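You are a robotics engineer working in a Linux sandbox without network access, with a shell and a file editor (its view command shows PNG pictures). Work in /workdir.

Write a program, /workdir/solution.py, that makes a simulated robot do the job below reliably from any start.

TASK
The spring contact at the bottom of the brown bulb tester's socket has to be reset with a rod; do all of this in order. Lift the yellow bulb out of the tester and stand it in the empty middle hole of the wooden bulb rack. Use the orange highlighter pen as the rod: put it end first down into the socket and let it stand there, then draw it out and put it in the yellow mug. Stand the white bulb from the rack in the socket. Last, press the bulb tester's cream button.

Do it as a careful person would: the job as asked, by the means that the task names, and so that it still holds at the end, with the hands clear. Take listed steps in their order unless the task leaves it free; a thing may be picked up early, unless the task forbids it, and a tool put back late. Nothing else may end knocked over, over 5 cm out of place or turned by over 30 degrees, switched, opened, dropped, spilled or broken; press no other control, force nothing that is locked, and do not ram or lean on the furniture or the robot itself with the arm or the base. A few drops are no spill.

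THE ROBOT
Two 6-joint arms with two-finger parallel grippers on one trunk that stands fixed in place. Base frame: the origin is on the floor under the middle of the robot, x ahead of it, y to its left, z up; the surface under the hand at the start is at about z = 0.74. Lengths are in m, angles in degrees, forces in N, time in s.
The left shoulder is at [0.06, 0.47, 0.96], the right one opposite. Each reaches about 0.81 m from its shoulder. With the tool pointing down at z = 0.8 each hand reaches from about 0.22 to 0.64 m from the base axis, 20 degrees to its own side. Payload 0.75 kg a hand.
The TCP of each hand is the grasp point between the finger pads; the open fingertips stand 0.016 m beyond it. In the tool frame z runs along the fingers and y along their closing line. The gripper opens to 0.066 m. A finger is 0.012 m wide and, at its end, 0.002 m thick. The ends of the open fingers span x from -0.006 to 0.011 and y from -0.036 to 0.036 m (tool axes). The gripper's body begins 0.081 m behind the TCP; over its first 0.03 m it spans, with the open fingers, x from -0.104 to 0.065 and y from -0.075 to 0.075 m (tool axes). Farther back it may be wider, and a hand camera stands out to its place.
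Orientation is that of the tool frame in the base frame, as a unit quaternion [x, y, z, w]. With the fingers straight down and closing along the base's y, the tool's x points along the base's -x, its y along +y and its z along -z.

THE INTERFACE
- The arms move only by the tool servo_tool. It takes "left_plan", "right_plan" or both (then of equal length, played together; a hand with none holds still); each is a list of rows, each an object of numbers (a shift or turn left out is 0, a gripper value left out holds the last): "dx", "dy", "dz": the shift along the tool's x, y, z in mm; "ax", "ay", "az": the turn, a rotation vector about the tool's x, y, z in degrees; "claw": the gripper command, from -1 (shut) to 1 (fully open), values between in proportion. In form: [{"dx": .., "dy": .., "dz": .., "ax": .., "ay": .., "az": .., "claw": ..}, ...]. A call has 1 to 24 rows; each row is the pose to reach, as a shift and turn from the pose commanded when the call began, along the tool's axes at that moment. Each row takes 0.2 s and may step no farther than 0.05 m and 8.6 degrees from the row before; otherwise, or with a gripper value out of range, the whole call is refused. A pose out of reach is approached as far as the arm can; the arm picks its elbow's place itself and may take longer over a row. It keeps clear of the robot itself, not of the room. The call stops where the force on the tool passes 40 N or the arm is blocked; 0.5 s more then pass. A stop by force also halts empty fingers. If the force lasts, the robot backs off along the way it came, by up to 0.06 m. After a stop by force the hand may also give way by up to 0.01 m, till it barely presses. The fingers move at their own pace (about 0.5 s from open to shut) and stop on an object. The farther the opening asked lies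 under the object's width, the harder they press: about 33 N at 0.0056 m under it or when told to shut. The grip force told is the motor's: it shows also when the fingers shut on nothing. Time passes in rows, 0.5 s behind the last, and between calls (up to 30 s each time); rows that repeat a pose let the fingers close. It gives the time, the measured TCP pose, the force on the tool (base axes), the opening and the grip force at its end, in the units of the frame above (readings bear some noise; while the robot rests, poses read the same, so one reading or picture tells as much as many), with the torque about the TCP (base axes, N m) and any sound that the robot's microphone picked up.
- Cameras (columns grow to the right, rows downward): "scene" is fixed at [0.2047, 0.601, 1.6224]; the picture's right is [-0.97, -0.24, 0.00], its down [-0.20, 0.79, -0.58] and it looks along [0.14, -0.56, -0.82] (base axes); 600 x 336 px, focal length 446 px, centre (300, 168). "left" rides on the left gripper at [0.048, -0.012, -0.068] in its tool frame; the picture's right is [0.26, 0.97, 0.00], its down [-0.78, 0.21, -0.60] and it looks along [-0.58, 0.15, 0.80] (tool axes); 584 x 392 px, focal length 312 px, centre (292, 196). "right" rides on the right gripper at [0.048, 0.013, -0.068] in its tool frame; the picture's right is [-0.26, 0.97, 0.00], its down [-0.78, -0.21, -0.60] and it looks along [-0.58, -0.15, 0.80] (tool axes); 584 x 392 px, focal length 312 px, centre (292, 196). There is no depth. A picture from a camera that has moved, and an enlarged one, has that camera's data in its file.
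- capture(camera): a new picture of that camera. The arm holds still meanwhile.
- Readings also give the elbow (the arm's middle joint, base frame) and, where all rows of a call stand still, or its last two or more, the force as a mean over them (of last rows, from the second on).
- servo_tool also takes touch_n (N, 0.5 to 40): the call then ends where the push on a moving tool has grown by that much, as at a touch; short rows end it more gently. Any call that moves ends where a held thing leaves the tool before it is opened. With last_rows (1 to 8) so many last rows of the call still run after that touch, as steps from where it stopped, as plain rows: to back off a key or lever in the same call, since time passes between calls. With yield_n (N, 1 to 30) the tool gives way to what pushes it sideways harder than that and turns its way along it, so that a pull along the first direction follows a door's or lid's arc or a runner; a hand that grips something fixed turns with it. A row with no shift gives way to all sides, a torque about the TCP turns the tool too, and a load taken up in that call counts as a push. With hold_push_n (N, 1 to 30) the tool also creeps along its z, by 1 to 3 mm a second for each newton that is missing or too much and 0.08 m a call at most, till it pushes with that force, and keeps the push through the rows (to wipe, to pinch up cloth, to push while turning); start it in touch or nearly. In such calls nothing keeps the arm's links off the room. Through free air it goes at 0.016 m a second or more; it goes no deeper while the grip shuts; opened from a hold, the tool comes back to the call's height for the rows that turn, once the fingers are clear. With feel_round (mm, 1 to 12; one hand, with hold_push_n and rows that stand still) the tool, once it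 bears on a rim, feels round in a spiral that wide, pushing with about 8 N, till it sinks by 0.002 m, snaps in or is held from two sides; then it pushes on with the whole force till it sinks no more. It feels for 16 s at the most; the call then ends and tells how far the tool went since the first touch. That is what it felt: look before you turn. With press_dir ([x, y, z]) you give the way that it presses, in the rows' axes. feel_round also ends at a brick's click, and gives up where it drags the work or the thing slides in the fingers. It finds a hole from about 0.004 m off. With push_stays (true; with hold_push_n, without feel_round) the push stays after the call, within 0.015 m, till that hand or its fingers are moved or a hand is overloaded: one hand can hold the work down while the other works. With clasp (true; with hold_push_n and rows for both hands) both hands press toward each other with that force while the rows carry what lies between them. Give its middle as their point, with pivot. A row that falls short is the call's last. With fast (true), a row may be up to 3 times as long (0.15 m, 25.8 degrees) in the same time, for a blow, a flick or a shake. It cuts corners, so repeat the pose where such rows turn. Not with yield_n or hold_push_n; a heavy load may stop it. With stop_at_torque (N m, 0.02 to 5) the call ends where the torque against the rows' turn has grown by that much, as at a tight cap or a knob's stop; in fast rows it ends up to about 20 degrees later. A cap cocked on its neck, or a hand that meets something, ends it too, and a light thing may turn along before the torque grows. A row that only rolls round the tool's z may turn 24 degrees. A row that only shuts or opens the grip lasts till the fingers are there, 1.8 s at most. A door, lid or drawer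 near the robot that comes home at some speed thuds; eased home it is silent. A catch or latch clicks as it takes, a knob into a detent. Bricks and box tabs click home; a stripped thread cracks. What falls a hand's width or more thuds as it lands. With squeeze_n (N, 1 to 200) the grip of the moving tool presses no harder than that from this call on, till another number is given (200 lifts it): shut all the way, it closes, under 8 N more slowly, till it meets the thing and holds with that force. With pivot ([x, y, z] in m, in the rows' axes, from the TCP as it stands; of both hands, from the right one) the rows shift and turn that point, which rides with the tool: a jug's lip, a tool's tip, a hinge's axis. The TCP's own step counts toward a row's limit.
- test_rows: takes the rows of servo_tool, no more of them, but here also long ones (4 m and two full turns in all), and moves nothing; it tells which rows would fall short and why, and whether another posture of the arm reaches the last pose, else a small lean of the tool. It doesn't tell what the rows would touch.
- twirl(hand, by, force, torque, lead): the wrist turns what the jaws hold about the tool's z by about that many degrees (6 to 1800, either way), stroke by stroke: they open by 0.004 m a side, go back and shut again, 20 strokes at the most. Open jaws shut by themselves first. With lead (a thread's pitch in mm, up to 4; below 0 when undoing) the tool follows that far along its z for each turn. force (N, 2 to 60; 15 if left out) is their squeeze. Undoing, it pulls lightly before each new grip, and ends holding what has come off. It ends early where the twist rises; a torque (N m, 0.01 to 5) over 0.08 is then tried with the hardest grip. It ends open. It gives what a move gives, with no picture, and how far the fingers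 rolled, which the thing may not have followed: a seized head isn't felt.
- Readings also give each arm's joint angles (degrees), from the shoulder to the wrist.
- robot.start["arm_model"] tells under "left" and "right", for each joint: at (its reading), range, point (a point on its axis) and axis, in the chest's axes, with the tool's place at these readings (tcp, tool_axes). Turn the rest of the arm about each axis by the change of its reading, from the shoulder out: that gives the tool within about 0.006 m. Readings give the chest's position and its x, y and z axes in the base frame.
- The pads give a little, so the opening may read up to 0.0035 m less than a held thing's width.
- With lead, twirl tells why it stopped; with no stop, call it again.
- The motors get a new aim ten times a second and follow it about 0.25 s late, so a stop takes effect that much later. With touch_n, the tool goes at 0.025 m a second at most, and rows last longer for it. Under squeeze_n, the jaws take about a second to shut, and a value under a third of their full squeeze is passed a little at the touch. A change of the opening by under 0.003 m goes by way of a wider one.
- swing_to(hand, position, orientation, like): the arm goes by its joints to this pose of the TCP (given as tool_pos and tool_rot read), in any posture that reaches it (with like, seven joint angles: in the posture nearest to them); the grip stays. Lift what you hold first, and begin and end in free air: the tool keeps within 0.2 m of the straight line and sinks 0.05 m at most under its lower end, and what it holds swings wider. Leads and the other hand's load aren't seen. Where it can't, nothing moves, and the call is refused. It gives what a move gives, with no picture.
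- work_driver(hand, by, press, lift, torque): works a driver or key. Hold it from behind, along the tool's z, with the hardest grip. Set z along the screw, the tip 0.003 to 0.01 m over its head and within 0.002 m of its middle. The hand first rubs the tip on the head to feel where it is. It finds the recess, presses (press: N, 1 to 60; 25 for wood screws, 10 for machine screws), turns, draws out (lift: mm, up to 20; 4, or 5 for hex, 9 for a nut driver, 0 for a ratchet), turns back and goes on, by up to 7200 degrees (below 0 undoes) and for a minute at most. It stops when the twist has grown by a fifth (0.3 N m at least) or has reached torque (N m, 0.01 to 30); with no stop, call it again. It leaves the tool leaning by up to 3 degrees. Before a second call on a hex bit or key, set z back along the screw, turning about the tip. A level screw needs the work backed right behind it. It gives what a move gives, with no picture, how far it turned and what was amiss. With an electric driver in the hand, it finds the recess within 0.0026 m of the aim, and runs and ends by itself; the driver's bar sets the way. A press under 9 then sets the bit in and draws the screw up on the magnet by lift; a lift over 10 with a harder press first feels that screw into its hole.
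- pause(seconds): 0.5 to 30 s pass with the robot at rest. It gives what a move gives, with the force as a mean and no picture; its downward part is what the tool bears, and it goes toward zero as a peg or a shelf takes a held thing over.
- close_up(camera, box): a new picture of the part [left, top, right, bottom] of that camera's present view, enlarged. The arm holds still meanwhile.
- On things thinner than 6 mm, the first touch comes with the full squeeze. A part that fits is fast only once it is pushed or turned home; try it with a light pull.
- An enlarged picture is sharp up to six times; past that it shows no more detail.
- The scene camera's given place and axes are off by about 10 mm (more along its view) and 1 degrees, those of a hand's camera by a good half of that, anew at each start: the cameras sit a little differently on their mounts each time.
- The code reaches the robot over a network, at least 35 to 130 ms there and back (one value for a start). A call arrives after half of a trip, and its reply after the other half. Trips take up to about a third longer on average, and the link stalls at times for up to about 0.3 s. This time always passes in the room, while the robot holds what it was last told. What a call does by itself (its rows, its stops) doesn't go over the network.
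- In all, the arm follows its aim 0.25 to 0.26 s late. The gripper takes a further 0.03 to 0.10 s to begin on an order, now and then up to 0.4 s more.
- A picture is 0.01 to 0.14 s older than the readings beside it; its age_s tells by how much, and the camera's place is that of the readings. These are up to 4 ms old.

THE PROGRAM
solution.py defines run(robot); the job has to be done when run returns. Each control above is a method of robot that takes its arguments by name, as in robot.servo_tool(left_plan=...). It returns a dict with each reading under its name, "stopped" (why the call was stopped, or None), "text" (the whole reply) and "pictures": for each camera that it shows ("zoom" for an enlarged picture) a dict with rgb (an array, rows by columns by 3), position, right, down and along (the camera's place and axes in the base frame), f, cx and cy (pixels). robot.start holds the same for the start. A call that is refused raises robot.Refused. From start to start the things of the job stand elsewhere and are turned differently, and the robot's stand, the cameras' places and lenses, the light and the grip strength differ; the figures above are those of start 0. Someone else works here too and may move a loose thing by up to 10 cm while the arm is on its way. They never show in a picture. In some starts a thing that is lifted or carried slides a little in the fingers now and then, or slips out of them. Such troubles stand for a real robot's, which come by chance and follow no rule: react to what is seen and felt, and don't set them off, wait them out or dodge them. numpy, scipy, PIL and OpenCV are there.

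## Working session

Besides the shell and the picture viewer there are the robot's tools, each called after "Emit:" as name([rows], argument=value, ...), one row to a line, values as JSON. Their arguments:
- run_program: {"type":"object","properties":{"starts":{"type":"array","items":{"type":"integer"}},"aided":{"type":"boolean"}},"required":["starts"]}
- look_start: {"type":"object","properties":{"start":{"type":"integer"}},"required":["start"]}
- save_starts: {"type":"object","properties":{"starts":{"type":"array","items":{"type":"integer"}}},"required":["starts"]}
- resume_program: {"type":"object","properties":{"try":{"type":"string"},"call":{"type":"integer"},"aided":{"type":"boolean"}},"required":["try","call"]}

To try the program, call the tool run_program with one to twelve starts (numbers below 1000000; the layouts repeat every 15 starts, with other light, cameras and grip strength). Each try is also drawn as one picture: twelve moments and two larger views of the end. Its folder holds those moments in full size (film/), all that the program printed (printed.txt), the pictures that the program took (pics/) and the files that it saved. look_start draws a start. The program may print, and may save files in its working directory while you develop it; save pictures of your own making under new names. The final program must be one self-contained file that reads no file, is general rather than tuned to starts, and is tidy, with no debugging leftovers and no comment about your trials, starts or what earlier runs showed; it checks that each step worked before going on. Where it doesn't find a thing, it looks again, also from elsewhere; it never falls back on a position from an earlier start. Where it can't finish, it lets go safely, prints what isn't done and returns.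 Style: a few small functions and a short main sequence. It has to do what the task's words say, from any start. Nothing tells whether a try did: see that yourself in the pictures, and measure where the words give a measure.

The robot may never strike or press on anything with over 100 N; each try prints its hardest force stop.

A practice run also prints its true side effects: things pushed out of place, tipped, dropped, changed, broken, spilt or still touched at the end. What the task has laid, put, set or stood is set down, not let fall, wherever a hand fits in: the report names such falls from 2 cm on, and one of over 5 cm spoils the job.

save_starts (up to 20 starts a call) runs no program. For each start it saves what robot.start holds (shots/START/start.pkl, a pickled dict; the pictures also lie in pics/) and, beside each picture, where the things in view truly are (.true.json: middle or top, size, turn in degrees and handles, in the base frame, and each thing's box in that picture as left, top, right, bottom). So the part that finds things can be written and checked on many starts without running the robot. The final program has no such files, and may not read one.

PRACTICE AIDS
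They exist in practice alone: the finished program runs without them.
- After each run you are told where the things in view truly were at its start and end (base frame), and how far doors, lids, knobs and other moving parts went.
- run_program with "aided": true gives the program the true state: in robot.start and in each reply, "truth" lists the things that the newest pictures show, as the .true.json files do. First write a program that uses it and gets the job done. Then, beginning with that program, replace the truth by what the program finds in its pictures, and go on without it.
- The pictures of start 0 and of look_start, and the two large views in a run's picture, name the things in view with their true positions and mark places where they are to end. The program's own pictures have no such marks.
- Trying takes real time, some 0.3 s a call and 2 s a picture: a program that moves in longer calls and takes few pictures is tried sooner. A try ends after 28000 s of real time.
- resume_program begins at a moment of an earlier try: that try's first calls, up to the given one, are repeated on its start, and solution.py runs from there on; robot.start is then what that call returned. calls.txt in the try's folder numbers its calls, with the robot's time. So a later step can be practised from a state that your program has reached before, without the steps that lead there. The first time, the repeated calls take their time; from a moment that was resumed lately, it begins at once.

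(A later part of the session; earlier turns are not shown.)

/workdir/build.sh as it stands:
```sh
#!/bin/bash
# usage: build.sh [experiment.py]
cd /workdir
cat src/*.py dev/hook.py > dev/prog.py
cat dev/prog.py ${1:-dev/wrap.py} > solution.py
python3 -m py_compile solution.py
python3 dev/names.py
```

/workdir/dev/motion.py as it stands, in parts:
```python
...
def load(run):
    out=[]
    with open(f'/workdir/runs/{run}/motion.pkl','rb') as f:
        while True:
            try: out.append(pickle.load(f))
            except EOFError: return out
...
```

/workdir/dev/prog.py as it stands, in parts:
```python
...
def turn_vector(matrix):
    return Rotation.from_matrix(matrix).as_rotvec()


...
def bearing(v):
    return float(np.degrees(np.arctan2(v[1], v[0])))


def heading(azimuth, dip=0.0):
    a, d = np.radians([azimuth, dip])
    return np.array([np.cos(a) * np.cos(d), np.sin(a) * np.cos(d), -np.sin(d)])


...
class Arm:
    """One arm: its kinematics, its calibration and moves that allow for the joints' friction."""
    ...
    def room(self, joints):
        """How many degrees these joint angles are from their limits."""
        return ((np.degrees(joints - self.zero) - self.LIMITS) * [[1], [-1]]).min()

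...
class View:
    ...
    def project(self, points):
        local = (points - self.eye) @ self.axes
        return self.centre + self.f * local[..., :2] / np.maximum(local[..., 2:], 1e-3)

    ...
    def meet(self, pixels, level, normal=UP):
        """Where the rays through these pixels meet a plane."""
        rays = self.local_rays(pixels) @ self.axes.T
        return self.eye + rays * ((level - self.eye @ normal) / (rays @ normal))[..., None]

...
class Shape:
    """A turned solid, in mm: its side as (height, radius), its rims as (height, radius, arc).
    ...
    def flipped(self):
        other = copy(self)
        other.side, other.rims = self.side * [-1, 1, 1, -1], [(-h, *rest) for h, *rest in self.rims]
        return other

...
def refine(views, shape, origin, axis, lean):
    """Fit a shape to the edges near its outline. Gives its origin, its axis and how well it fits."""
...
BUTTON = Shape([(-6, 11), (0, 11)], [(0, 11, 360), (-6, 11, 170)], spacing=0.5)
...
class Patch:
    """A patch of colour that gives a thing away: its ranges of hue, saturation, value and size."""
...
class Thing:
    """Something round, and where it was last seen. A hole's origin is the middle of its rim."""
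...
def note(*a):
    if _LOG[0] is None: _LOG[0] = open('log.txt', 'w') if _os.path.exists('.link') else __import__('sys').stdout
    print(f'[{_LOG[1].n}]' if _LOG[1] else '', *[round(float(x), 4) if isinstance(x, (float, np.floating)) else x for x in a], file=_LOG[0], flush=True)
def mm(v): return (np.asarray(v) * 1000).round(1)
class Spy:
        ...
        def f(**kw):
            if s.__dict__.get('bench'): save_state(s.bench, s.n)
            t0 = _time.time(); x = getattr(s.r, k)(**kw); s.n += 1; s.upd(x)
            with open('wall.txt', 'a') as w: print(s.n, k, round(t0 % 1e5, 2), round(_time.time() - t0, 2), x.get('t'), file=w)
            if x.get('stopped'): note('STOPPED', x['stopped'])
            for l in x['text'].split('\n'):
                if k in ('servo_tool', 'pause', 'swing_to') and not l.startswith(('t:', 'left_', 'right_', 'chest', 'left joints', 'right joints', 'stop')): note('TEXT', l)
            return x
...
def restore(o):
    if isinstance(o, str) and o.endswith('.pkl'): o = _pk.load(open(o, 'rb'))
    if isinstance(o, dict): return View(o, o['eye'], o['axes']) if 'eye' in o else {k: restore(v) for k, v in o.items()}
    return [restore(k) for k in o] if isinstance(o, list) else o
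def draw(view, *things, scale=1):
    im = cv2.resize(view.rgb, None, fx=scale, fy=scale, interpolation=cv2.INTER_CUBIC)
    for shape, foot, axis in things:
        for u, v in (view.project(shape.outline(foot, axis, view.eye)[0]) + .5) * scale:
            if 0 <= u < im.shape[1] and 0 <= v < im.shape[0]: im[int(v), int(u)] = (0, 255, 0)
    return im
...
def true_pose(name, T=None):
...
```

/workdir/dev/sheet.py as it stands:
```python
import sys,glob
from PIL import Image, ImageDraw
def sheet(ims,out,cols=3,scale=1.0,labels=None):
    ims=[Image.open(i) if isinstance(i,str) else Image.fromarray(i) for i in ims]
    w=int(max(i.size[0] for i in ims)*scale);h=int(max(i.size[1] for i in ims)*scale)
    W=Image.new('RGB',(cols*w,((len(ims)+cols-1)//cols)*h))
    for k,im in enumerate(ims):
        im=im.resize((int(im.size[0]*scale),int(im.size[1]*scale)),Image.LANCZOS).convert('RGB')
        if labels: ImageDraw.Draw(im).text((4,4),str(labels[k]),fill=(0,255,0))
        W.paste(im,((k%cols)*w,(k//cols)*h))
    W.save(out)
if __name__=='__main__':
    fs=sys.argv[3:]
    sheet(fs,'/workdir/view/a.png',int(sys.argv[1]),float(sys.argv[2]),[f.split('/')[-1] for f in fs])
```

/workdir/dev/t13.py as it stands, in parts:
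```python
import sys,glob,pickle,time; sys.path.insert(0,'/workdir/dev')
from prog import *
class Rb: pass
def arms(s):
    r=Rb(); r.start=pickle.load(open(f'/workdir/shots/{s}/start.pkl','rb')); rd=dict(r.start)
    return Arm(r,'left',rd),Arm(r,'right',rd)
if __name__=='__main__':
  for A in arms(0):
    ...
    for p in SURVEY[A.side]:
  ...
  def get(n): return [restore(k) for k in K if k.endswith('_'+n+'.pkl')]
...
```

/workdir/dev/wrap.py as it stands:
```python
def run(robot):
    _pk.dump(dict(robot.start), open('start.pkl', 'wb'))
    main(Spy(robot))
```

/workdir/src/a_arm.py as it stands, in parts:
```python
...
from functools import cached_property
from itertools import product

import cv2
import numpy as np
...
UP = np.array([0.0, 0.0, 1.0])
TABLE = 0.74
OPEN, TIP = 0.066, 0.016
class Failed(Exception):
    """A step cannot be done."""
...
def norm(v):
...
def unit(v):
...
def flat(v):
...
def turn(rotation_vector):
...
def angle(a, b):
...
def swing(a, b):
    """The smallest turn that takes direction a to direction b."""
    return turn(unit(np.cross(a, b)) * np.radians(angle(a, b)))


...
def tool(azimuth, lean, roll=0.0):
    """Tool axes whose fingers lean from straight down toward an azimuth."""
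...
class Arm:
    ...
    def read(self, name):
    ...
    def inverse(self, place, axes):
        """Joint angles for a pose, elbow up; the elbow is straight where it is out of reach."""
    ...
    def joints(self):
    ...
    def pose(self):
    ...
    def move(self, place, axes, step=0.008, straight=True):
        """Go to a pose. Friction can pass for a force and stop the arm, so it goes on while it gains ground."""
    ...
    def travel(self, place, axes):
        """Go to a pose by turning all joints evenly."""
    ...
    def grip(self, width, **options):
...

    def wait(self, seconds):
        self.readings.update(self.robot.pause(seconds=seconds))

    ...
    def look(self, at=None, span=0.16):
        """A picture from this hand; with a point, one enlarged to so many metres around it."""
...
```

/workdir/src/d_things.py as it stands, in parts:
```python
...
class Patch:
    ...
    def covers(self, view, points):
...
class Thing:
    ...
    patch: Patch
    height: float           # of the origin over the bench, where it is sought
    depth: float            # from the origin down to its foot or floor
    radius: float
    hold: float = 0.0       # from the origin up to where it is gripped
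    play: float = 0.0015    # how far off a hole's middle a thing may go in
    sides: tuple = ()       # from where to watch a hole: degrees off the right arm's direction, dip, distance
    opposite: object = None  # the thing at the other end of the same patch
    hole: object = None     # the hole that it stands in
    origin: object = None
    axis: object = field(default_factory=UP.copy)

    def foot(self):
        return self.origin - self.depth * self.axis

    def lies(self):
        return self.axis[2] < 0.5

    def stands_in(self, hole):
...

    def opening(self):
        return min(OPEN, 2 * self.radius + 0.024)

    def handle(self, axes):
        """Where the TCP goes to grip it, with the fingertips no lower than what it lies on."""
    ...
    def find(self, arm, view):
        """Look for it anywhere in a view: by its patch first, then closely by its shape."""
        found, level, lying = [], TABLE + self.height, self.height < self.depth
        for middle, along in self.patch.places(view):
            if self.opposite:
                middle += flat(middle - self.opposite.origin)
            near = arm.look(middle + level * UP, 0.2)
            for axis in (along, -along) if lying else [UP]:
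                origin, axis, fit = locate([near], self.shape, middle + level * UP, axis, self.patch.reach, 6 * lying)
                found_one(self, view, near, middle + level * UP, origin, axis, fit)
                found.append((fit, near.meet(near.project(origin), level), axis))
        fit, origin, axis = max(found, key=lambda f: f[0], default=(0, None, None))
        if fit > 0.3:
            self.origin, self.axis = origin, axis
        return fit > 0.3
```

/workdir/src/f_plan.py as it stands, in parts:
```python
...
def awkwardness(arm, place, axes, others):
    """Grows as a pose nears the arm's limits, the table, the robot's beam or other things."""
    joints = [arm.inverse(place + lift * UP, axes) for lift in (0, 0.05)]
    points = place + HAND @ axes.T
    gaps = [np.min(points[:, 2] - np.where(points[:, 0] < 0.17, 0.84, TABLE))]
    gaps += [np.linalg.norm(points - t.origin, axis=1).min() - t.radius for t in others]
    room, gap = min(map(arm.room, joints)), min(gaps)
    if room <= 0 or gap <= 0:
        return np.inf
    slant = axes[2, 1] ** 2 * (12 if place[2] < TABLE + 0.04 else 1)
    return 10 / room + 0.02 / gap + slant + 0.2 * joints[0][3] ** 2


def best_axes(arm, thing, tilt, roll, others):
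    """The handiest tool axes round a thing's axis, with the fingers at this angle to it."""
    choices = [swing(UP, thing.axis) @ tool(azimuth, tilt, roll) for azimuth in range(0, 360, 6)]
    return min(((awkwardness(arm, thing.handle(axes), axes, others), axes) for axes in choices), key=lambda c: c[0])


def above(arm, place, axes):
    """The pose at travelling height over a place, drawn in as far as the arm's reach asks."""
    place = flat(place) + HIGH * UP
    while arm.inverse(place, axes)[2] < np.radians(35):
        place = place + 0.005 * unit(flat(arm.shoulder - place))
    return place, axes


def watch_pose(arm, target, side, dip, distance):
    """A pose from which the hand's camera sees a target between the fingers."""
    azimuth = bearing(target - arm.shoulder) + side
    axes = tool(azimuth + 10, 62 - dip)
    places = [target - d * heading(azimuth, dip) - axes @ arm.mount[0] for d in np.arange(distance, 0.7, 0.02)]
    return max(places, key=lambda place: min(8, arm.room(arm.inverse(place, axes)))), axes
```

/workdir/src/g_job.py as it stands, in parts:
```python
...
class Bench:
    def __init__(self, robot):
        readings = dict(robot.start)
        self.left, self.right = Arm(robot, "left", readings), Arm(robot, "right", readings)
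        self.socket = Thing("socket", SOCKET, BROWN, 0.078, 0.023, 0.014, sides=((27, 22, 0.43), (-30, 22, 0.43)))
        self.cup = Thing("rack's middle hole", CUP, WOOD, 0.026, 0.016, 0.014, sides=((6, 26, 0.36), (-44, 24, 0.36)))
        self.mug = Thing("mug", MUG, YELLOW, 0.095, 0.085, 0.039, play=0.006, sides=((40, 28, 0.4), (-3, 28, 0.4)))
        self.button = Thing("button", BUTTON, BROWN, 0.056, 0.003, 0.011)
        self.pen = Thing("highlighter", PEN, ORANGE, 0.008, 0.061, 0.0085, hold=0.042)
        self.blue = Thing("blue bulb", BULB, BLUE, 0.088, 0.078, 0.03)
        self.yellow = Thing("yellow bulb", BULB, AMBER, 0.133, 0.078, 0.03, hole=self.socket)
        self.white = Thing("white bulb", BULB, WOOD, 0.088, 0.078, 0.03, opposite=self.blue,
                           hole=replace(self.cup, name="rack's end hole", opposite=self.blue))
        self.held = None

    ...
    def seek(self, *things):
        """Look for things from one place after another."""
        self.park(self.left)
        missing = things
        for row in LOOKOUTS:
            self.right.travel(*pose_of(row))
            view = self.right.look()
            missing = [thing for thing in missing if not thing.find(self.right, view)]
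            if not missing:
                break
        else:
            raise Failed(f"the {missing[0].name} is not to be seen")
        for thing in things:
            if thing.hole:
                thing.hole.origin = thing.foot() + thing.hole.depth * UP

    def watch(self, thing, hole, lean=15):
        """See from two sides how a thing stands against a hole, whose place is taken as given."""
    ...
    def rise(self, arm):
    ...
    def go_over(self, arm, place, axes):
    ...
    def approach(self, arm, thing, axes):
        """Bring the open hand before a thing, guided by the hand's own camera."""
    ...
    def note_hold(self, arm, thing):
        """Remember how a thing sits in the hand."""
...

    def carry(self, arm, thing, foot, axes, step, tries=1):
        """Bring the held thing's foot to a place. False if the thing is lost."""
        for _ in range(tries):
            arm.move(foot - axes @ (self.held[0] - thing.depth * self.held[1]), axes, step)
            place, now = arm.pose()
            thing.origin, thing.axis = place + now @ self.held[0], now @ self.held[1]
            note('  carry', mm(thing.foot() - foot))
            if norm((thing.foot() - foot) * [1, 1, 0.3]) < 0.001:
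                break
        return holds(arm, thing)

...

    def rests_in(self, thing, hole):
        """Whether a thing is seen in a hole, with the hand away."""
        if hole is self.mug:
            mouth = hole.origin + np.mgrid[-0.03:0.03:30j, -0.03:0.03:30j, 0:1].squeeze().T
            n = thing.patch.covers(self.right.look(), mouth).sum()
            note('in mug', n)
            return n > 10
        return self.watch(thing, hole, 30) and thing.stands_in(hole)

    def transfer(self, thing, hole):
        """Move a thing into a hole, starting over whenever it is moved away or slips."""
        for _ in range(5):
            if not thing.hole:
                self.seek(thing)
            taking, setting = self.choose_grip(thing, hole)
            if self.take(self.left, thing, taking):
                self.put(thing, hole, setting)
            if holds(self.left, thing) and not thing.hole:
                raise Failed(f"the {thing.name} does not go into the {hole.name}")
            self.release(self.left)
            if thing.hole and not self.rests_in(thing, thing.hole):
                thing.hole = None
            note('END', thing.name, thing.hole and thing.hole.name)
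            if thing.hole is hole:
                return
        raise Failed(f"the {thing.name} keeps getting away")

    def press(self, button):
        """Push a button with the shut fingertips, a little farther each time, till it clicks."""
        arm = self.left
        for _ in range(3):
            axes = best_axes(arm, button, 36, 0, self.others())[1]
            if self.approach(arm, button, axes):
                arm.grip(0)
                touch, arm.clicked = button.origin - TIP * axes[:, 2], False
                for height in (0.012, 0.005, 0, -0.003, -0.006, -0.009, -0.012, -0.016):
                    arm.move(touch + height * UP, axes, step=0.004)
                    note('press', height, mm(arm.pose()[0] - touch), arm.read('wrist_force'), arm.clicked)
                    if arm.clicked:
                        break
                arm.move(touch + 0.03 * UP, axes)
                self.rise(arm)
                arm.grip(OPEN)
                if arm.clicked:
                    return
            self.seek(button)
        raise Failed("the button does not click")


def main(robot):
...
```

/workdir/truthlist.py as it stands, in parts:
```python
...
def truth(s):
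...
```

```bash
cd /workdir && python3 - <<'E'
p='src/f_plan.py'; s=open(p).read()
a=s.index('def best_axes'); b=s.index('def above')
s=s[:a]+'''def best_axes(arm, thing, axes, along, others):
    """The handiest tool axes, with their awkwardness, that have a thing's axis as these have `along`."""
    axes = swing(along, thing.axis) @ axes
    choices = [turn(spin * thing.axis) @ axes for spin in np.radians(range(0, 360, 6))]
    return min(((awkwardness(arm, thing.handle(a), a, others), a) for a in choices), key=first)


'''+s[b:]
s=s.replace("return 10 / room + 0.02 / gap + slant + 0.2 * joints[0][3] ** 2","return 10 / room + 0.02 / gap + slant + 0.2 * joints[0][3] ** 2 + 0.7 / joints[0][2] ** 2")
open(p,'w').write(s)
p='src/a_arm.py'; s=open(p).read()
s=s.replace("from itertools import product\n","from itertools import product\nfrom operator import itemgetter\n")
s=s.replace("    def wait(self",'''    def holds(self, thing):
        return abs(self.read("grip_width") + 0.002 - 2 * thing.radius) < 0.006

    def wait(self''')
s=s.replace("    return turn(unit(np.cross(a, b)) * np.radians(angle(a, b)))","    return turn(unit(np.cross(a, b + np.array([1e-9, 2e-9, 0]))) * np.radians(angle(a, b)))")
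open(p,'w').write(s)
p='src/f_plan.py'; s=open(p).read(); open(p,'w').write(s.replace("key=first","key=itemgetter(0)"))
p='src/d_things.py'; s=open(p).read()
s=s.replace("fit > 0.3:","fit > 0.35:").replace("fit > 0.3\n","fit > 0.35\n").replace("key=lambda f: f[0]","key=itemgetter(0)")
s=s.replace("    def opening(self",'''    def ends(self):
        """Copies of it for each end that could be taken as its top."""
        return [replace(self)] + [replace(self, shape=self.shape.flipped(), axis=-self.axis)] * self.lies()

    def opening(self''').replace("return self.axis[2] < 0.5","return bool(self.axis[2] < 0.5)")
open(p,'w').write(s)
p='src/g_job.py'; s=open(p).read()
a=s.index('    def carry('); b=s.index('    def rests_in')
s=s[:a]+'''    def carry(self, arm, thing, foot, axes, step=0.004, tries=1):
        """Bring the held thing's foot to a place."""
        for _ in range(tries):
            if not arm.holds(thing):
                break
            arm.move(foot - axes @ (self.held[0] - thing.depth * self.held[1]), axes, step)
            place, now = arm.pose()
            thing.origin, thing.axis = place + now @ self.held[0], now @ self.held[1]
            note('  carry', mm(thing.foot() - foot))
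            if norm((thing.foot() - foot) * [1, 1, 0.25]) < 0.0011:
                break

    def release(self, arm, thing):
        arm.grip(thing.opening())
        place, axes = arm.pose()
        arm.move(place - 0.06 * axes[:, 2], axes)
        self.rise(arm)

    # ---- handling

    def others(self, *things):
        return [t for t in (self.yellow, self.white, self.blue, self.mug) if t not in things]

    def choose_grip(self, thing, hole):
        """Tool axes for taking a thing so that it can be set into a hole, and their awkwardness."""
        seated, choices = replace(thing, origin=hole.foot() + thing.depth * UP, axis=UP), []
        tilts = range(54, 91, 6) if thing.lies() else range(36, 57, 4)
        for tilt, roll in product(tilts, [0] if thing is self.pen else (0, -60, 60)):
            there, setting = best_axes(self.left, seated, tool(0, tilt, roll), UP, self.others(thing, hole))
            for end in thing.ends():
                here, axes = best_axes(self.left, end, tool(0, tilt, roll), UP, self.others(thing))
                choices.append((here + there, end.shape, end.axis, axes, setting, (tilt, roll)))
        cost, thing.shape, thing.axis, axes, setting, tilt = min(choices, key=itemgetter(0))
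        note('GRIP', thing.name, cost, tilt, axes[2, 1], np.degrees(self.left.inverse(thing.handle(axes), axes)).round(), np.degrees(self.left.inverse(seated.handle(setting), setting)).round())
        return cost, axes

    def take(self, arm, thing, axes):
        """Grip a thing and lift it clear. If its hole comes along, it is set back."""
        arm.grip(thing.opening())
        if not self.approach(arm, thing, axes):
            return False
        for _ in range(3):
            arm.move(thing.handle(axes), axes)
            note('take miss', mm((arm.pose()[0] - thing.handle(axes)) @ axes), arm.read('wrist_force'))
            if norm(arm.pose()[0] - thing.handle(axes)) < 0.0025:
                break
        arm.grip(0, squeeze_n=200 if thing is self.pen else 20)
        self.note_hold(arm, thing)
        foot, hole = thing.foot(), thing.hole
        self.carry(arm, thing, foot + ((hole.depth + 0.012) * thing.axis if hole else 0.04 * UP), axes)
        if hole and arm.holds(thing) and not (self.watch(thing, hole) and thing.foot()[2] > hole.origin[2]):
            note('JAM')
            self.carry(arm, thing, foot, axes)
            return False
        return arm.holds(thing)

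    def put(self, thing, hole):
        """Lower the held thing into a hole, going in only once it is seen to be lined up."""
        arm, seated = self.left, replace(thing, origin=hole.foot() + thing.depth * UP, axis=UP)
        _, axes = best_axes(arm, seated, np.eye(3), self.held[1], self.others(thing, hole))
        self.go_over(arm, hole.origin, axes)
        self.carry(arm, thing, hole.origin + 0.028 * UP, axes, step=0.012)
        for _ in range(12):
            hidden = thing.origin[2] < hole.origin[2]
            if not (arm.holds(thing) and (hidden or self.watch(thing, hole))):
                return False
            if thing.stands_in(hole):
                return True
            self.note_hold(arm, thing)
            axes, offset = swing(axes @ self.held[1], UP) @ axes, thing.foot() - hole.origin
            if offset[2] > 0.014 or offset[2] > -0.004 and norm(flat(offset)) > thing.play:
                self.carry(arm, thing, hole.origin + 0.006 * UP, axes, tries=3)
                continue
            if offset[2] > -0.004:
                self.carry(arm, thing, hole.origin - 0.009 * UP, axes)
            if thing.foot()[2] < hole.origin[2] - 0.004:
                self.carry(arm, thing, hole.foot(), axes)
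        return False

    def lay_down(self, arm, thing):
        """Lay the held thing on a clear part of the bench, in line with the left arm."""
        places = [np.array([x, y, TABLE + thing.radius]) for x in (0.27, 0.33) for y in (-0.02, 0.03, 0.08)]
        place = max(places, key=lambda p: min(norm(p - t.origin) for t in self.others(thing)))
        laid = replace(thing, origin=place, axis=unit(flat(place - self.left.shoulder)))
        _, axes = min((best_axes(arm, end, np.eye(3), self.held[1], self.others(thing)) for end in laid.ends()),
                      key=itemgetter(0))
        self.go_over(arm, place, axes)
        self.carry(arm, thing, place - thing.depth * axes @ self.held[1], axes, step=0.008)

    def bring_in_reach(self, thing):
        """Move a thing that lies awkwardly, with whichever hand gets at it best."""
        choices = [(*best_axes(arm, end, tool(0, tilt), UP, self.others(thing)), arm, end)
                   for arm in (self.left, self.right) for tilt in range(50, 131, 10)
                   for end in thing.ends() + replace(thing, hold=0).ends()]
        cost, axes, arm, end = min(choices, key=itemgetter(0))
        note('RELAY', arm.side, cost, end.hold, axes[2])
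        if cost == np.inf:
            raise Failed(f"neither hand can get at the {thing.name}")
        if self.take(arm, end, axes):
            self.lay_down(arm, end)
        self.release(arm, end)
        arm.grip(OPEN)

'''+s[b:]
a=s.index('    def transfer('); b=s.index('    def press')
s=s[:a]+'''    def fetch(self, thing, hole):
        """Get a thing into the left hand, starting over whenever it is moved away or slips."""
        for _ in range(8):
            if not thing.hole:
                self.seek(thing)
            cost, axes = self.choose_grip(thing, hole)
            if cost > 8 and thing.lies():
                self.bring_in_reach(thing)
            elif cost == np.inf:
                break
            elif self.take(self.left, thing, axes):
                thing.hole = None
                return
            else:
                self.release(self.left, thing)
                if thing.hole and not self.rests_in(thing, thing.hole):
                    self.seek(thing)
        raise Failed(f"the {thing.name} cannot be picked up")

    def transfer(self, thing, hole):
        """Move a thing into a hole and see that it stays there."""
        for _ in range(6):
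            if self.left.holds(thing):
                self.seek(hole)
            else:
                self.fetch(thing, hole)
            if self.put(thing, hole) or not self.left.holds(thing):
                self.release(self.left, thing)
                if self.rests_in(thing, hole):
                    return
        raise Failed(f"the {thing.name} does not stay in the {hole.name}")

'''+s[b:]
a=s.index('    def rests_in('); b=s.index('    def fetch')
s=s[:a]+'''    def rests_in(self, thing, hole):
        """Whether a thing that has been let go is seen in a hole."""
        thing.hole, thing.origin, thing.axis = hole, hole.foot() + thing.depth * UP, UP
        if hole is self.mug:
            self.right.travel(*watch_pose(self.right, hole.origin, 0, 40, 0.4))
            mouth = hole.origin + np.mgrid[-0.027:0.027:30j, -0.027:0.027:30j, 0:1].squeeze().T
            n = thing.patch.covers(self.right.look(), mouth).sum()
            note('in mug', n)
            there = n > 10
        else:
            there = self.watch(thing, hole, 30) and thing.stands_in(hole)
        thing.hole = hole if there else None
        note('RESTS', thing.name, hole.name, there)
        return there

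'''+s[b:]
s=s.replace("""            if thing.hole:
                thing.hole.origin = thing.foot() + thing.hole.depth * UP
""","""            thing.hole = thing.home
            if thing.hole:
                thing.hole.origin = thing.foot() + thing.hole.depth * UP
""").replace("hole=self.socket","home=self.socket").replace("hole=replace(self.cup, name=\"rack's end hole\", opposite=self.blue)","home=replace(self.cup, name=\"rack's end hole\")")
s=s.replace("play=0.006, ","").replace("hold=0.042","hold=0.042, play=0.003")
open(p,'w').write(s)
p='src/d_things.py'; s=open(p).read()
s=s.replace("    hole: object = None ","    home: object = None     # the hole that it stands in where it is sought\n    hole: object = None ")
open(p,'w').write(s)
open('dev/wrap.py','w').write('''def run(robot):
    _pk.dump(dict(robot.start), open('start.pkl', 'wb'))
    try: main(Spy(robot))
    except Exception as e:
        note(__import__('traceback').format_exc()); print('CRASH', repr(e))
''')
E
./build.sh; cat > dev/t14.py <<'E'
from t13 import *
import os; os.chdir('/workdir'); sys.path.insert(0,'/workdir')
from truthlist import truth
for s in (0,1,2,3,4,5,6,8,9,10,11,12,13,14):
    r=Rb(); r.start=pickle.load(open(f'/workdir/shots/{s}/start.pkl','rb')); b=Bench(r); T={**truth(0),**truth(s)}
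    for t in (b.yellow, b.white, b.blue, b.pen, b.socket, b.cup, b.mug, b.button): t.origin, t.axis = true_pose(t.name,T)
    if s in (0,5): b.choose_grip(b.yellow,b.cup)
    b.yellow.origin=b.cup.foot()+.078*UP
    if s in (0,5): b.choose_grip(b.white,b.socket)
    print(s,end=''); b.choose_grip(b.pen,b.socket)
    if s in (0,3,4,8): b.pen.origin,b.pen.axis=b.socket.foot()+.061*UP,UP; b.choose_grip(b.pen,b.mug)
E
python3 dev/t14.py
```

```text
 GRIP yellow bulb 5.9442 (48, 60) 0.6436 [-25.  61.  48. -19.  25.  85.] [-55.  64.  51.  45.  26.   0.]
 GRIP white bulb 3.5293 (48, 0) 0.0 [-36.  57.  66. -62.  34.  88.] [-30.  62.  47.  21.  26. -27.]
0 GRIP highlighter 7.0222 (90, 0) -0.309 [-58.  67.  49. -10.  48. -59.] [ -19.   66.   62. -138.   46.  148.]
 GRIP highlighter 2.7137 (48, 0) 0.0 [-25.  60.  46. -17.  28.  23.] [-21.  26. 119. -49.  67. 145.]
1 GRIP highlighter 8.3127 (90, 0) -0.2588 [-59.  72.  38. -12.  60. -39.] [ -19.   66.   62. -138.   46.  148.]
2 GRIP highlighter 5.1229 (90, 0) 0.1219 [-57.  48.  87.  -9.  42. 155.] [ -19.   66.   62. -138.   46.  148.]
3 GRIP highlighter 6.1083 (90, 0) 0.1908 [-67.  68.  46.  -5.  56. 114.] [ -19.   66.   62. -138.   46.  148.]
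 GRIP highlighter 2.7255 (48, 0) 0.0 [-25.  60.  46. -17.  28.  23.] [-20.  24. 122. -49.  66. 146.]
4 GRIP highlighter 6.0903 (90, 0) 0.2756 [-61.  49.  84. -16.  34. 135.] [ -19.   66.   62. -138.   46.  148.]
 GRIP highlighter 2.672 (48, 0) 0.0 [-25.  60.  46. -17.  28.  23.] [-15.  36. 101. -54.  66. 132.]
 GRIP yellow bulb 4.7243 (40, 60) 0.5567 [-24.  59.  48.  -0.  33.  61.] [-53.  59.  58.  36.  32.   6.]
 GRIP white bulb 3.035 (44, 0) 0.0 [-32.  52.  73. -58.  36.  89.] [-20.  58.  51. -22.  29.  31.]
5 GRIP highlighter 5.4938 (90, 0) -0.1392 [-56.  53.  77.   1.  43. -95.] [ -14.   63.   67. -134.   51.  147.]
6 GRIP highlighter 6.177 (90, 0) 0.3256 [-60.  62.  59.  18.  69. -36.] [ -14.   63.   67. -134.   51.  147.]
8 GRIP highlighter 5.0455 (78, 0) -0.1045 [-66.  64.  55.  -5.  74.   8.] [ -20.   61.   62. -122.   33.  134.]
 GRIP highlighter 2.6705 (48, 0) 0.0 [-25.  60.  46. -17.  28.  23.] [-23.  35. 103. -52.  68. 135.]
9 GRIP highlighter 5.7741 (84, 0) 0.2079 [-57.  63.  57.   2.  74. -58.] [ -20.   63.   62. -132.   40.  142.]
10 GRIP highlighter 4.8653 (66, 0) 0.1219 [-70.  66.  53.  24.  44. 107.] [-19.  61.  53. -83.  32.  98.]
11 GRIP highlighter 4.0911 (78, 0) -0.0349 [-56.  57.  69. -15.  53. -79.] [ -20.   61.   62. -122.   33.  134.]
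12 GRIP highlighter 4.3365 (84, 0) -0.0523 [-60.  59.  65.  -7.  60. -29.] [ -19.   63.   62. -132.   40.  142.]
13 GRIP highlighter 8.105 (90, 0) 0.342 [-62.  71.  40.  21.  66.   4.] [ -19.   66.   62. -138.   46.  148.]
14 GRIP highlighter 9.104 (72, 0) 0.5446 [ -53.   50.   92.  -67.   31. -136.] [ -20.   60.   60. -109.   28.  120.]
```

```bash
cd /workdir && cat > dev/mock.py <<'E'
# control-flow dry run: kinematic robot, faked vision, random failures
from t13 import *
import prog, os, random, traceback; os.chdir('/workdir'); sys.path.insert(0,'/workdir')
from truthlist import truth
prog.Arm.send=prog._send; prog.note=lambda *a:None; prog.calibrate=lambda *a:0.3; prog.true_offset=lambda *a:None
class Mock:
    class Refused(Exception): pass
    def __init__(s,n):
        s.start=pickle.load(open(f'shots/{n}/start.pkl','rb')); s.r=dict(s.start); s.r['text']=''; s.n=0; s.T={**truth(0),**truth(n)}; s.last=None; s.low=9
    def servo_tool(s,left_plan=None,right_plan=None,**o):
        side='left' if left_plan else 'right'; rows=left_plan or right_plan; s.n+=1; assert 1<=len(rows)<=24
        P=np.array(s.r[side+'_tool_pos']); A=Rotation.from_quat(s.r[side+'_tool_rot']).as_matrix(); prev=np.zeros(6)
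        for r in rows:
            v=np.array([r.get(k,0) for k in('dx','dy','dz','ax','ay','az')]); assert np.isfinite(v).all()
            assert norm(v[:3]-prev[:3])<50 and np.degrees(norm(turn_vector(turn(np.radians(v[3:]))@turn(np.radians(prev[3:])).T)))<8.6; prev=v
        s.r[side+'_tool_pos']=P+A@v[:3]/1000; s.r[side+'_tool_rot']=Rotation.from_matrix(A@turn(np.radians(v[3:]))).as_quat()
        if 'claw' in r:
            w=(r['claw']+1)*.033
            if w==0 and s.last.name!='button' and random.random()>P_FAIL: w=2*s.last.radius-.003
            s.r[side+'_grip_width']=w; s.r[side+'_grasp_force']=20*(r['claw']==-1)
        elif s.r[side+'_grasp_force'] and random.random()<P_FAIL/4: s.r[side+'_grip_width']=0
        s.r['text']='heard: click' if s.r['left_grip_width']==0 and s.r['left_tool_pos'][2]<.805 and random.random()>P_FAIL else ''
        return s.r
    def pause(s,seconds): s.n+=1; return s.r
    def capture(s,camera): s.n+=1; return s.r
    def close_up(s,camera,box): s.n+=1; return {'pictures':{'zoom':s.r['pictures'][camera]}}
def spot(t,views,reach,lean=0):
    if not t.sides: R.last=t
    return random.random()>P_FAIL
def find(t,arm,view):
    if random.random()<P_FAIL*3: return False
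    t.origin,t.axis=true_pose(t.name,R.T)
    if P_FAIL and t.name in('highlighter','mug'): t.origin=t.origin+heading(random.random()*360)*.08*random.random()
    if t.name=='highlighter' and random.random()<.5: t.origin,t.axis=np.array([.3,.03,.748]),heading(-60)
    return True
prog.Thing.spot,prog.Thing.find=spot,find
prog.Patch.covers=lambda s,v,p: np.ones(100)*(random.random()>P_FAIL)
for k in range(int(sys.argv[1])):
    random.seed(k); P_FAIL=(0,.05,.15,.3)[k%4]; R=Mock([0,1,2,3,4,5,6,8,9,10,11,13,14][k%13])
    try: getattr(prog,'main',None)(R)
    except Exception: print(traceback.format_exc()[-900:])
    print(k,P_FAIL,R.n)
E
time python3 dev/mock.py 12 | cut -c1-110
```

```text
ain',None)(R)
         ~~~~~~~~~~~~~~~~~~~~~~~~~^^^
  File "/workdir/dev/prog.py", line 924, in main
    step(*things)
    ~~~~^^^^^^^^^
  File "/workdir/dev/prog.py", line 895, in press
    axes = best_axes(arm, button, 36, 0, self.others())[1]
           ~~~~~~~~~^^^^^^^^^^^^^^^^^^^^^^^^^^^^^^^^^^^
  File "/workdir/dev/prog.py", line 624, in best_axes
    axes = swing(along, thing.axis) @ axes
           ~~~~~^^^^^^^^^^^^^^^^^^^
  File "/workdir/dev/prog.py", line 54, in swing
    return turn(unit(np.cross(a, b + np.array([1e-9, 2e-9, 0]))) * np.radians(angle(a, b)))
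                     ~~~~~~~~^^^^^^^^^^^^^^^^^^^^^^^^^^^^^^^^^^
    raise ValueError("At least one array has zero dimension")
ValueError: At least one array has zero dimension

0 0 259
ain',None)(R)
         ~~~~~~~~~~~~~~~~~~~~~~~~~^^^
  File "/workdir/dev/prog.py", line 924, in main
    step(*things)
    ~~~~^^^^^^^^^
  File "/workdir/dev/prog.py", line 895, in press
    axes = best_axes(arm, button, 36, 0, self.others())[1]
           ~~~~~~~~~^^^^^^^^^^^^^^^^^^^^^^^^^^^^^^^^^^^
  File "/workdir/dev/prog.py", line 624, in best_axes
    axes = swing(along, thing.axis) @ axes
           ~~~~~^^^^^^^^^^^^^^^^^^^
  File "/workdir/dev/prog.py", line 54, in swing
    return turn(unit(np.cross(a, b + np.array([1e-9, 2e-9, 0]))) * np.radians(angle(a, b)))
                     ~~~~~~~~^^^^^^^^^^^^^^^^^^^^^^^^^^^^^^^^^^
    raise ValueError("At least one array has zero dimension")
ValueError: At least one array has zero dimension

1 0.05 349
Not done, as the right hand does not reach that far: putting the highlighter in the mug; standing the white bu
2 0.15 302
Not done, as the blue bulb is not to be seen: finding the things; standing the yellow bulb in the rack; standi
3 0.3 71
ain',None)(R)
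         ~~~~~~~~~~~~~~~~~~~~~~~~~^^^
  File "/workdir/dev/prog.py", line 924, in main
    step(*things)
    ~~~~^^^^^^^^^
  File "/workdir/dev/prog.py", line 895, in press
    axes = best_axes(arm, button, 36, 0, self.others())[1]
           ~~~~~~~~~^^^^^^^^^^^^^^^^^^^^^^^^^^^^^^^^^^^
  File "/workdir/dev/prog.py", line 624, in best_axes
    axes = swing(along, thing.axis) @ axes
           ~~~~~^^^^^^^^^^^^^^^^^^^
  File "/workdir/dev/prog.py", line 54, in swing
    return turn(unit(np.cross(a, b + np.array([1e-9, 2e-9, 0]))) * np.radians(angle(a, b)))
                     ~~~~~~~~^^^^^^^^^^^^^^^^^^^^^^^^^^^^^^^^^^
    raise ValueError("At least one array has zero dimension")
ValueError: At least one array has zero dimension

4 0 259
ain',None)(R)
         ~~~~~~~~~~~~~~~~~~~~~~~~~^^^
  File "/workdir/dev/prog.py", line 924, in main
    step(*things)
    ~~~~^^^^^^^^^
  File "/workdir/dev/prog.py", line 895, in press
    axes = best_axes(arm, button, 36, 0, self.others())[1]
           ~~~~~~~~~^^^^^^^^^^^^^^^^^^^^^^^^^^^^^^^^^^^
  File "/workdir/dev/prog.py", line 624, in best_axes
    axes = swing(along, thing.axis) @ axes
           ~~~~~^^^^^^^^^^^^^^^^^^^
  File "/workdir/dev/prog.py", line 54, in swing
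    return turn(unit(np.cross(a, b + np.array([1e-9, 2e-9, 0]))) * np.radians(angle(a, b)))
                     ~~~~~~~~^^^^^^^^^^^^^^^^^^^^^^^^^^^^^^^^^^
    raise ValueError("At least one array has zero dimension")
ValueError: At least one array has zero dimension

5 0.05 457
Not done, as the yellow bulb does not stay in the rack's middle hole: standing the yellow bulb in the rack; st
6 0.15 321
Not done, as the yellow bulb is not to be seen: finding the things; standing the yellow bulb in the rack; stan
7 0.3 90
ain',None)(R)
         ~~~~~~~~~~~~~~~~~~~~~~~~~^^^
  File "/workdir/dev/prog.py", line 924, in main
    step(*things)
    ~~~~^^^^^^^^^
  File "/workdir/dev/prog.py", line 895, in press
    axes = best_axes(arm, button, 36, 0, self.others())[1]
           ~~~~~~~~~^^^^^^^^^^^^^^^^^^^^^^^^^^^^^^^^^^^
  File "/workdir/dev/prog.py", line 624, in best_axes
    axes = swing(along, thing.axis) @ axes
           ~~~~~^^^^^^^^^^^^^^^^^^^
  File "/workdir/dev/prog.py", line 54, in swing
    return turn(unit(np.cross(a, b + np.array([1e-9, 2e-9, 0]))) * np.radians(angle(a, b)))
                     ~~~~~~~~^^^^^^^^^^^^^^^^^^^^^^^^^^^^^^^^^^
    raise ValueError("At least one array has zero dimension")
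ValueError: At least one array has zero dimension

8 0 260
Not done, as the yellow bulb does not stay in the rack's middle hole: standing the yellow bulb in the rack; st
9 0.05 284
Not done, as the socket is not to be seen: standing the highlighter in the socket; putting the highlighter in 
10 0.15 411
Not done, as the rack's middle hole is not to be seen: finding the things; standing the yellow bulb in the rac
11 0.3 84
real	0m24.843s
user	0m24.934s
sys	0m0.080s
```

```bash
cd /workdir && python3 - <<'E'
p='src/g_job.py'; s=open(p).read()
s=s.replace("best_axes(arm, button, 36, 0, self.others())[1]","best_axes(arm, button, tool(0, 40), UP, self.others())[1]")
open(p,'w').write(s)
p='src/f_plan.py'; s=open(p).read()
s=s[:s.index('def watch_pose')]+'''def watch_pose(arm, target, side, dip, distance):
    """A pose from which the hand's camera sees a target, as nearly from that side as the arm reaches."""
    poses = []
    for give in np.arange(0, 1, 0.05):
        azimuth = bearing(target - arm.shoulder) + side * (1 - give / 2)
        axes = tool(azimuth + 10, 62 - dip)
        poses.append((target - (distance + 0.3 * give) * heading(azimuth, dip) - axes @ arm.mount[0], axes))
    return max(poses, key=lambda pose: min(8, arm.room(arm.inverse(*pose))))


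'''
open(p,'w').write(s)
E
./build.sh; sed -i 's/\[-900:\])/[-500:]); break/' dev/mock.py; python3 dev/mock.py 6 | cut -c1-110; python3 - <<'E'
import sys; sys.path.insert(0,'/workdir/dev')
from t13 import *
from sheet import sheet
out=[]
for s in (1,8,13):
    d=restore(glob.glob(f'/workdir/runs/012_start{s}/kept/*find_button*')[0]); v=d['views'][1]; o=d['got'][0]; u,w=v.project(o).astype(int)
    out.append(draw(v,(BUTTON,o,UP),scale=5)[5*w-170:5*w+170,5*u-170:5*u+170])
sheet(out,'/workdir/view/a.png',3,1)
E
```

```text
0 0 278
1 0.05 368
2 0.15 519
Not done, as the blue bulb is not to be seen: finding the things; standing the yellow bulb in the rack; standi
3 0.3 71
4 0 278
5 0.05 486
```

View /workdir/view/a.png

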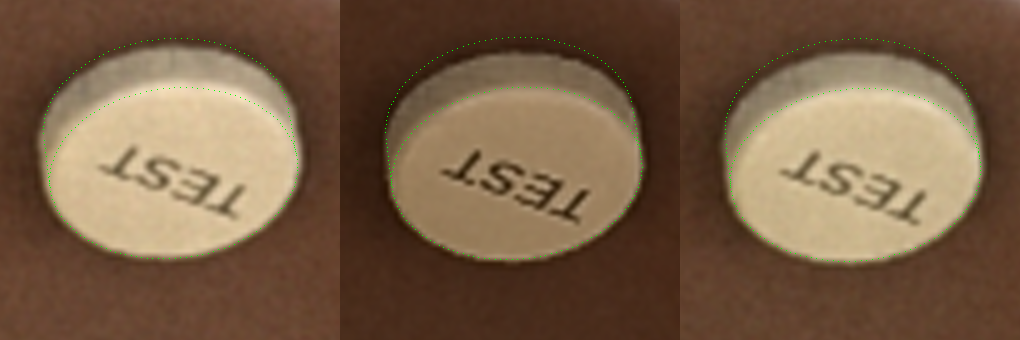

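```bash
cd /workdir && python3 - <<'E'
import sys; sys.path.insert(0,'/workdir/dev')
from t13 import *
D=[restore(f) for f in glob.glob(f'/workdir/runs/012_start*/kept/*find_button*')]
for r in (11,11.5,12):
  for h in (4,4.5,5):
    B=Shape([(-h, r), (0, r)], [(0, r, 360), (-h, r, 170)], spacing=0.5); o=[]
    for d in D:
        v=d['views'][1]; g=v.meet(v.project(d['got'][0]),.796); x=g
        for k in range(6): x,_,fit=refine([v],B,x,UP,0)
        o.append((mm(x-g)[2],fit))
    print(r,h,np.mean(o,0))
E
```

```text
11 4 [20.05    0.8095]
11 4.5 [24.35    0.8484]
11 5 [22.95    0.7842]
11.5 4 [14.5167  0.8844]
11.5 4.5 [12.4167  0.8712]
11.5 5 [10.4833  0.8205]
12 4 [1.6667 0.8794]
12 4.5 [-0.4667  0.8808]
12 5 [-2.4667  0.8458]
```

```bash
cd /workdir && sed -i 's/^BUTTON = .*/BUTTON = Shape([(-4.4, 12), (0, 12)], [(0, 12, 360), (-4.4, 12, 170)], spacing=0.5)/' src/d_things.py && ./build.sh
```

```text
(no output)
```

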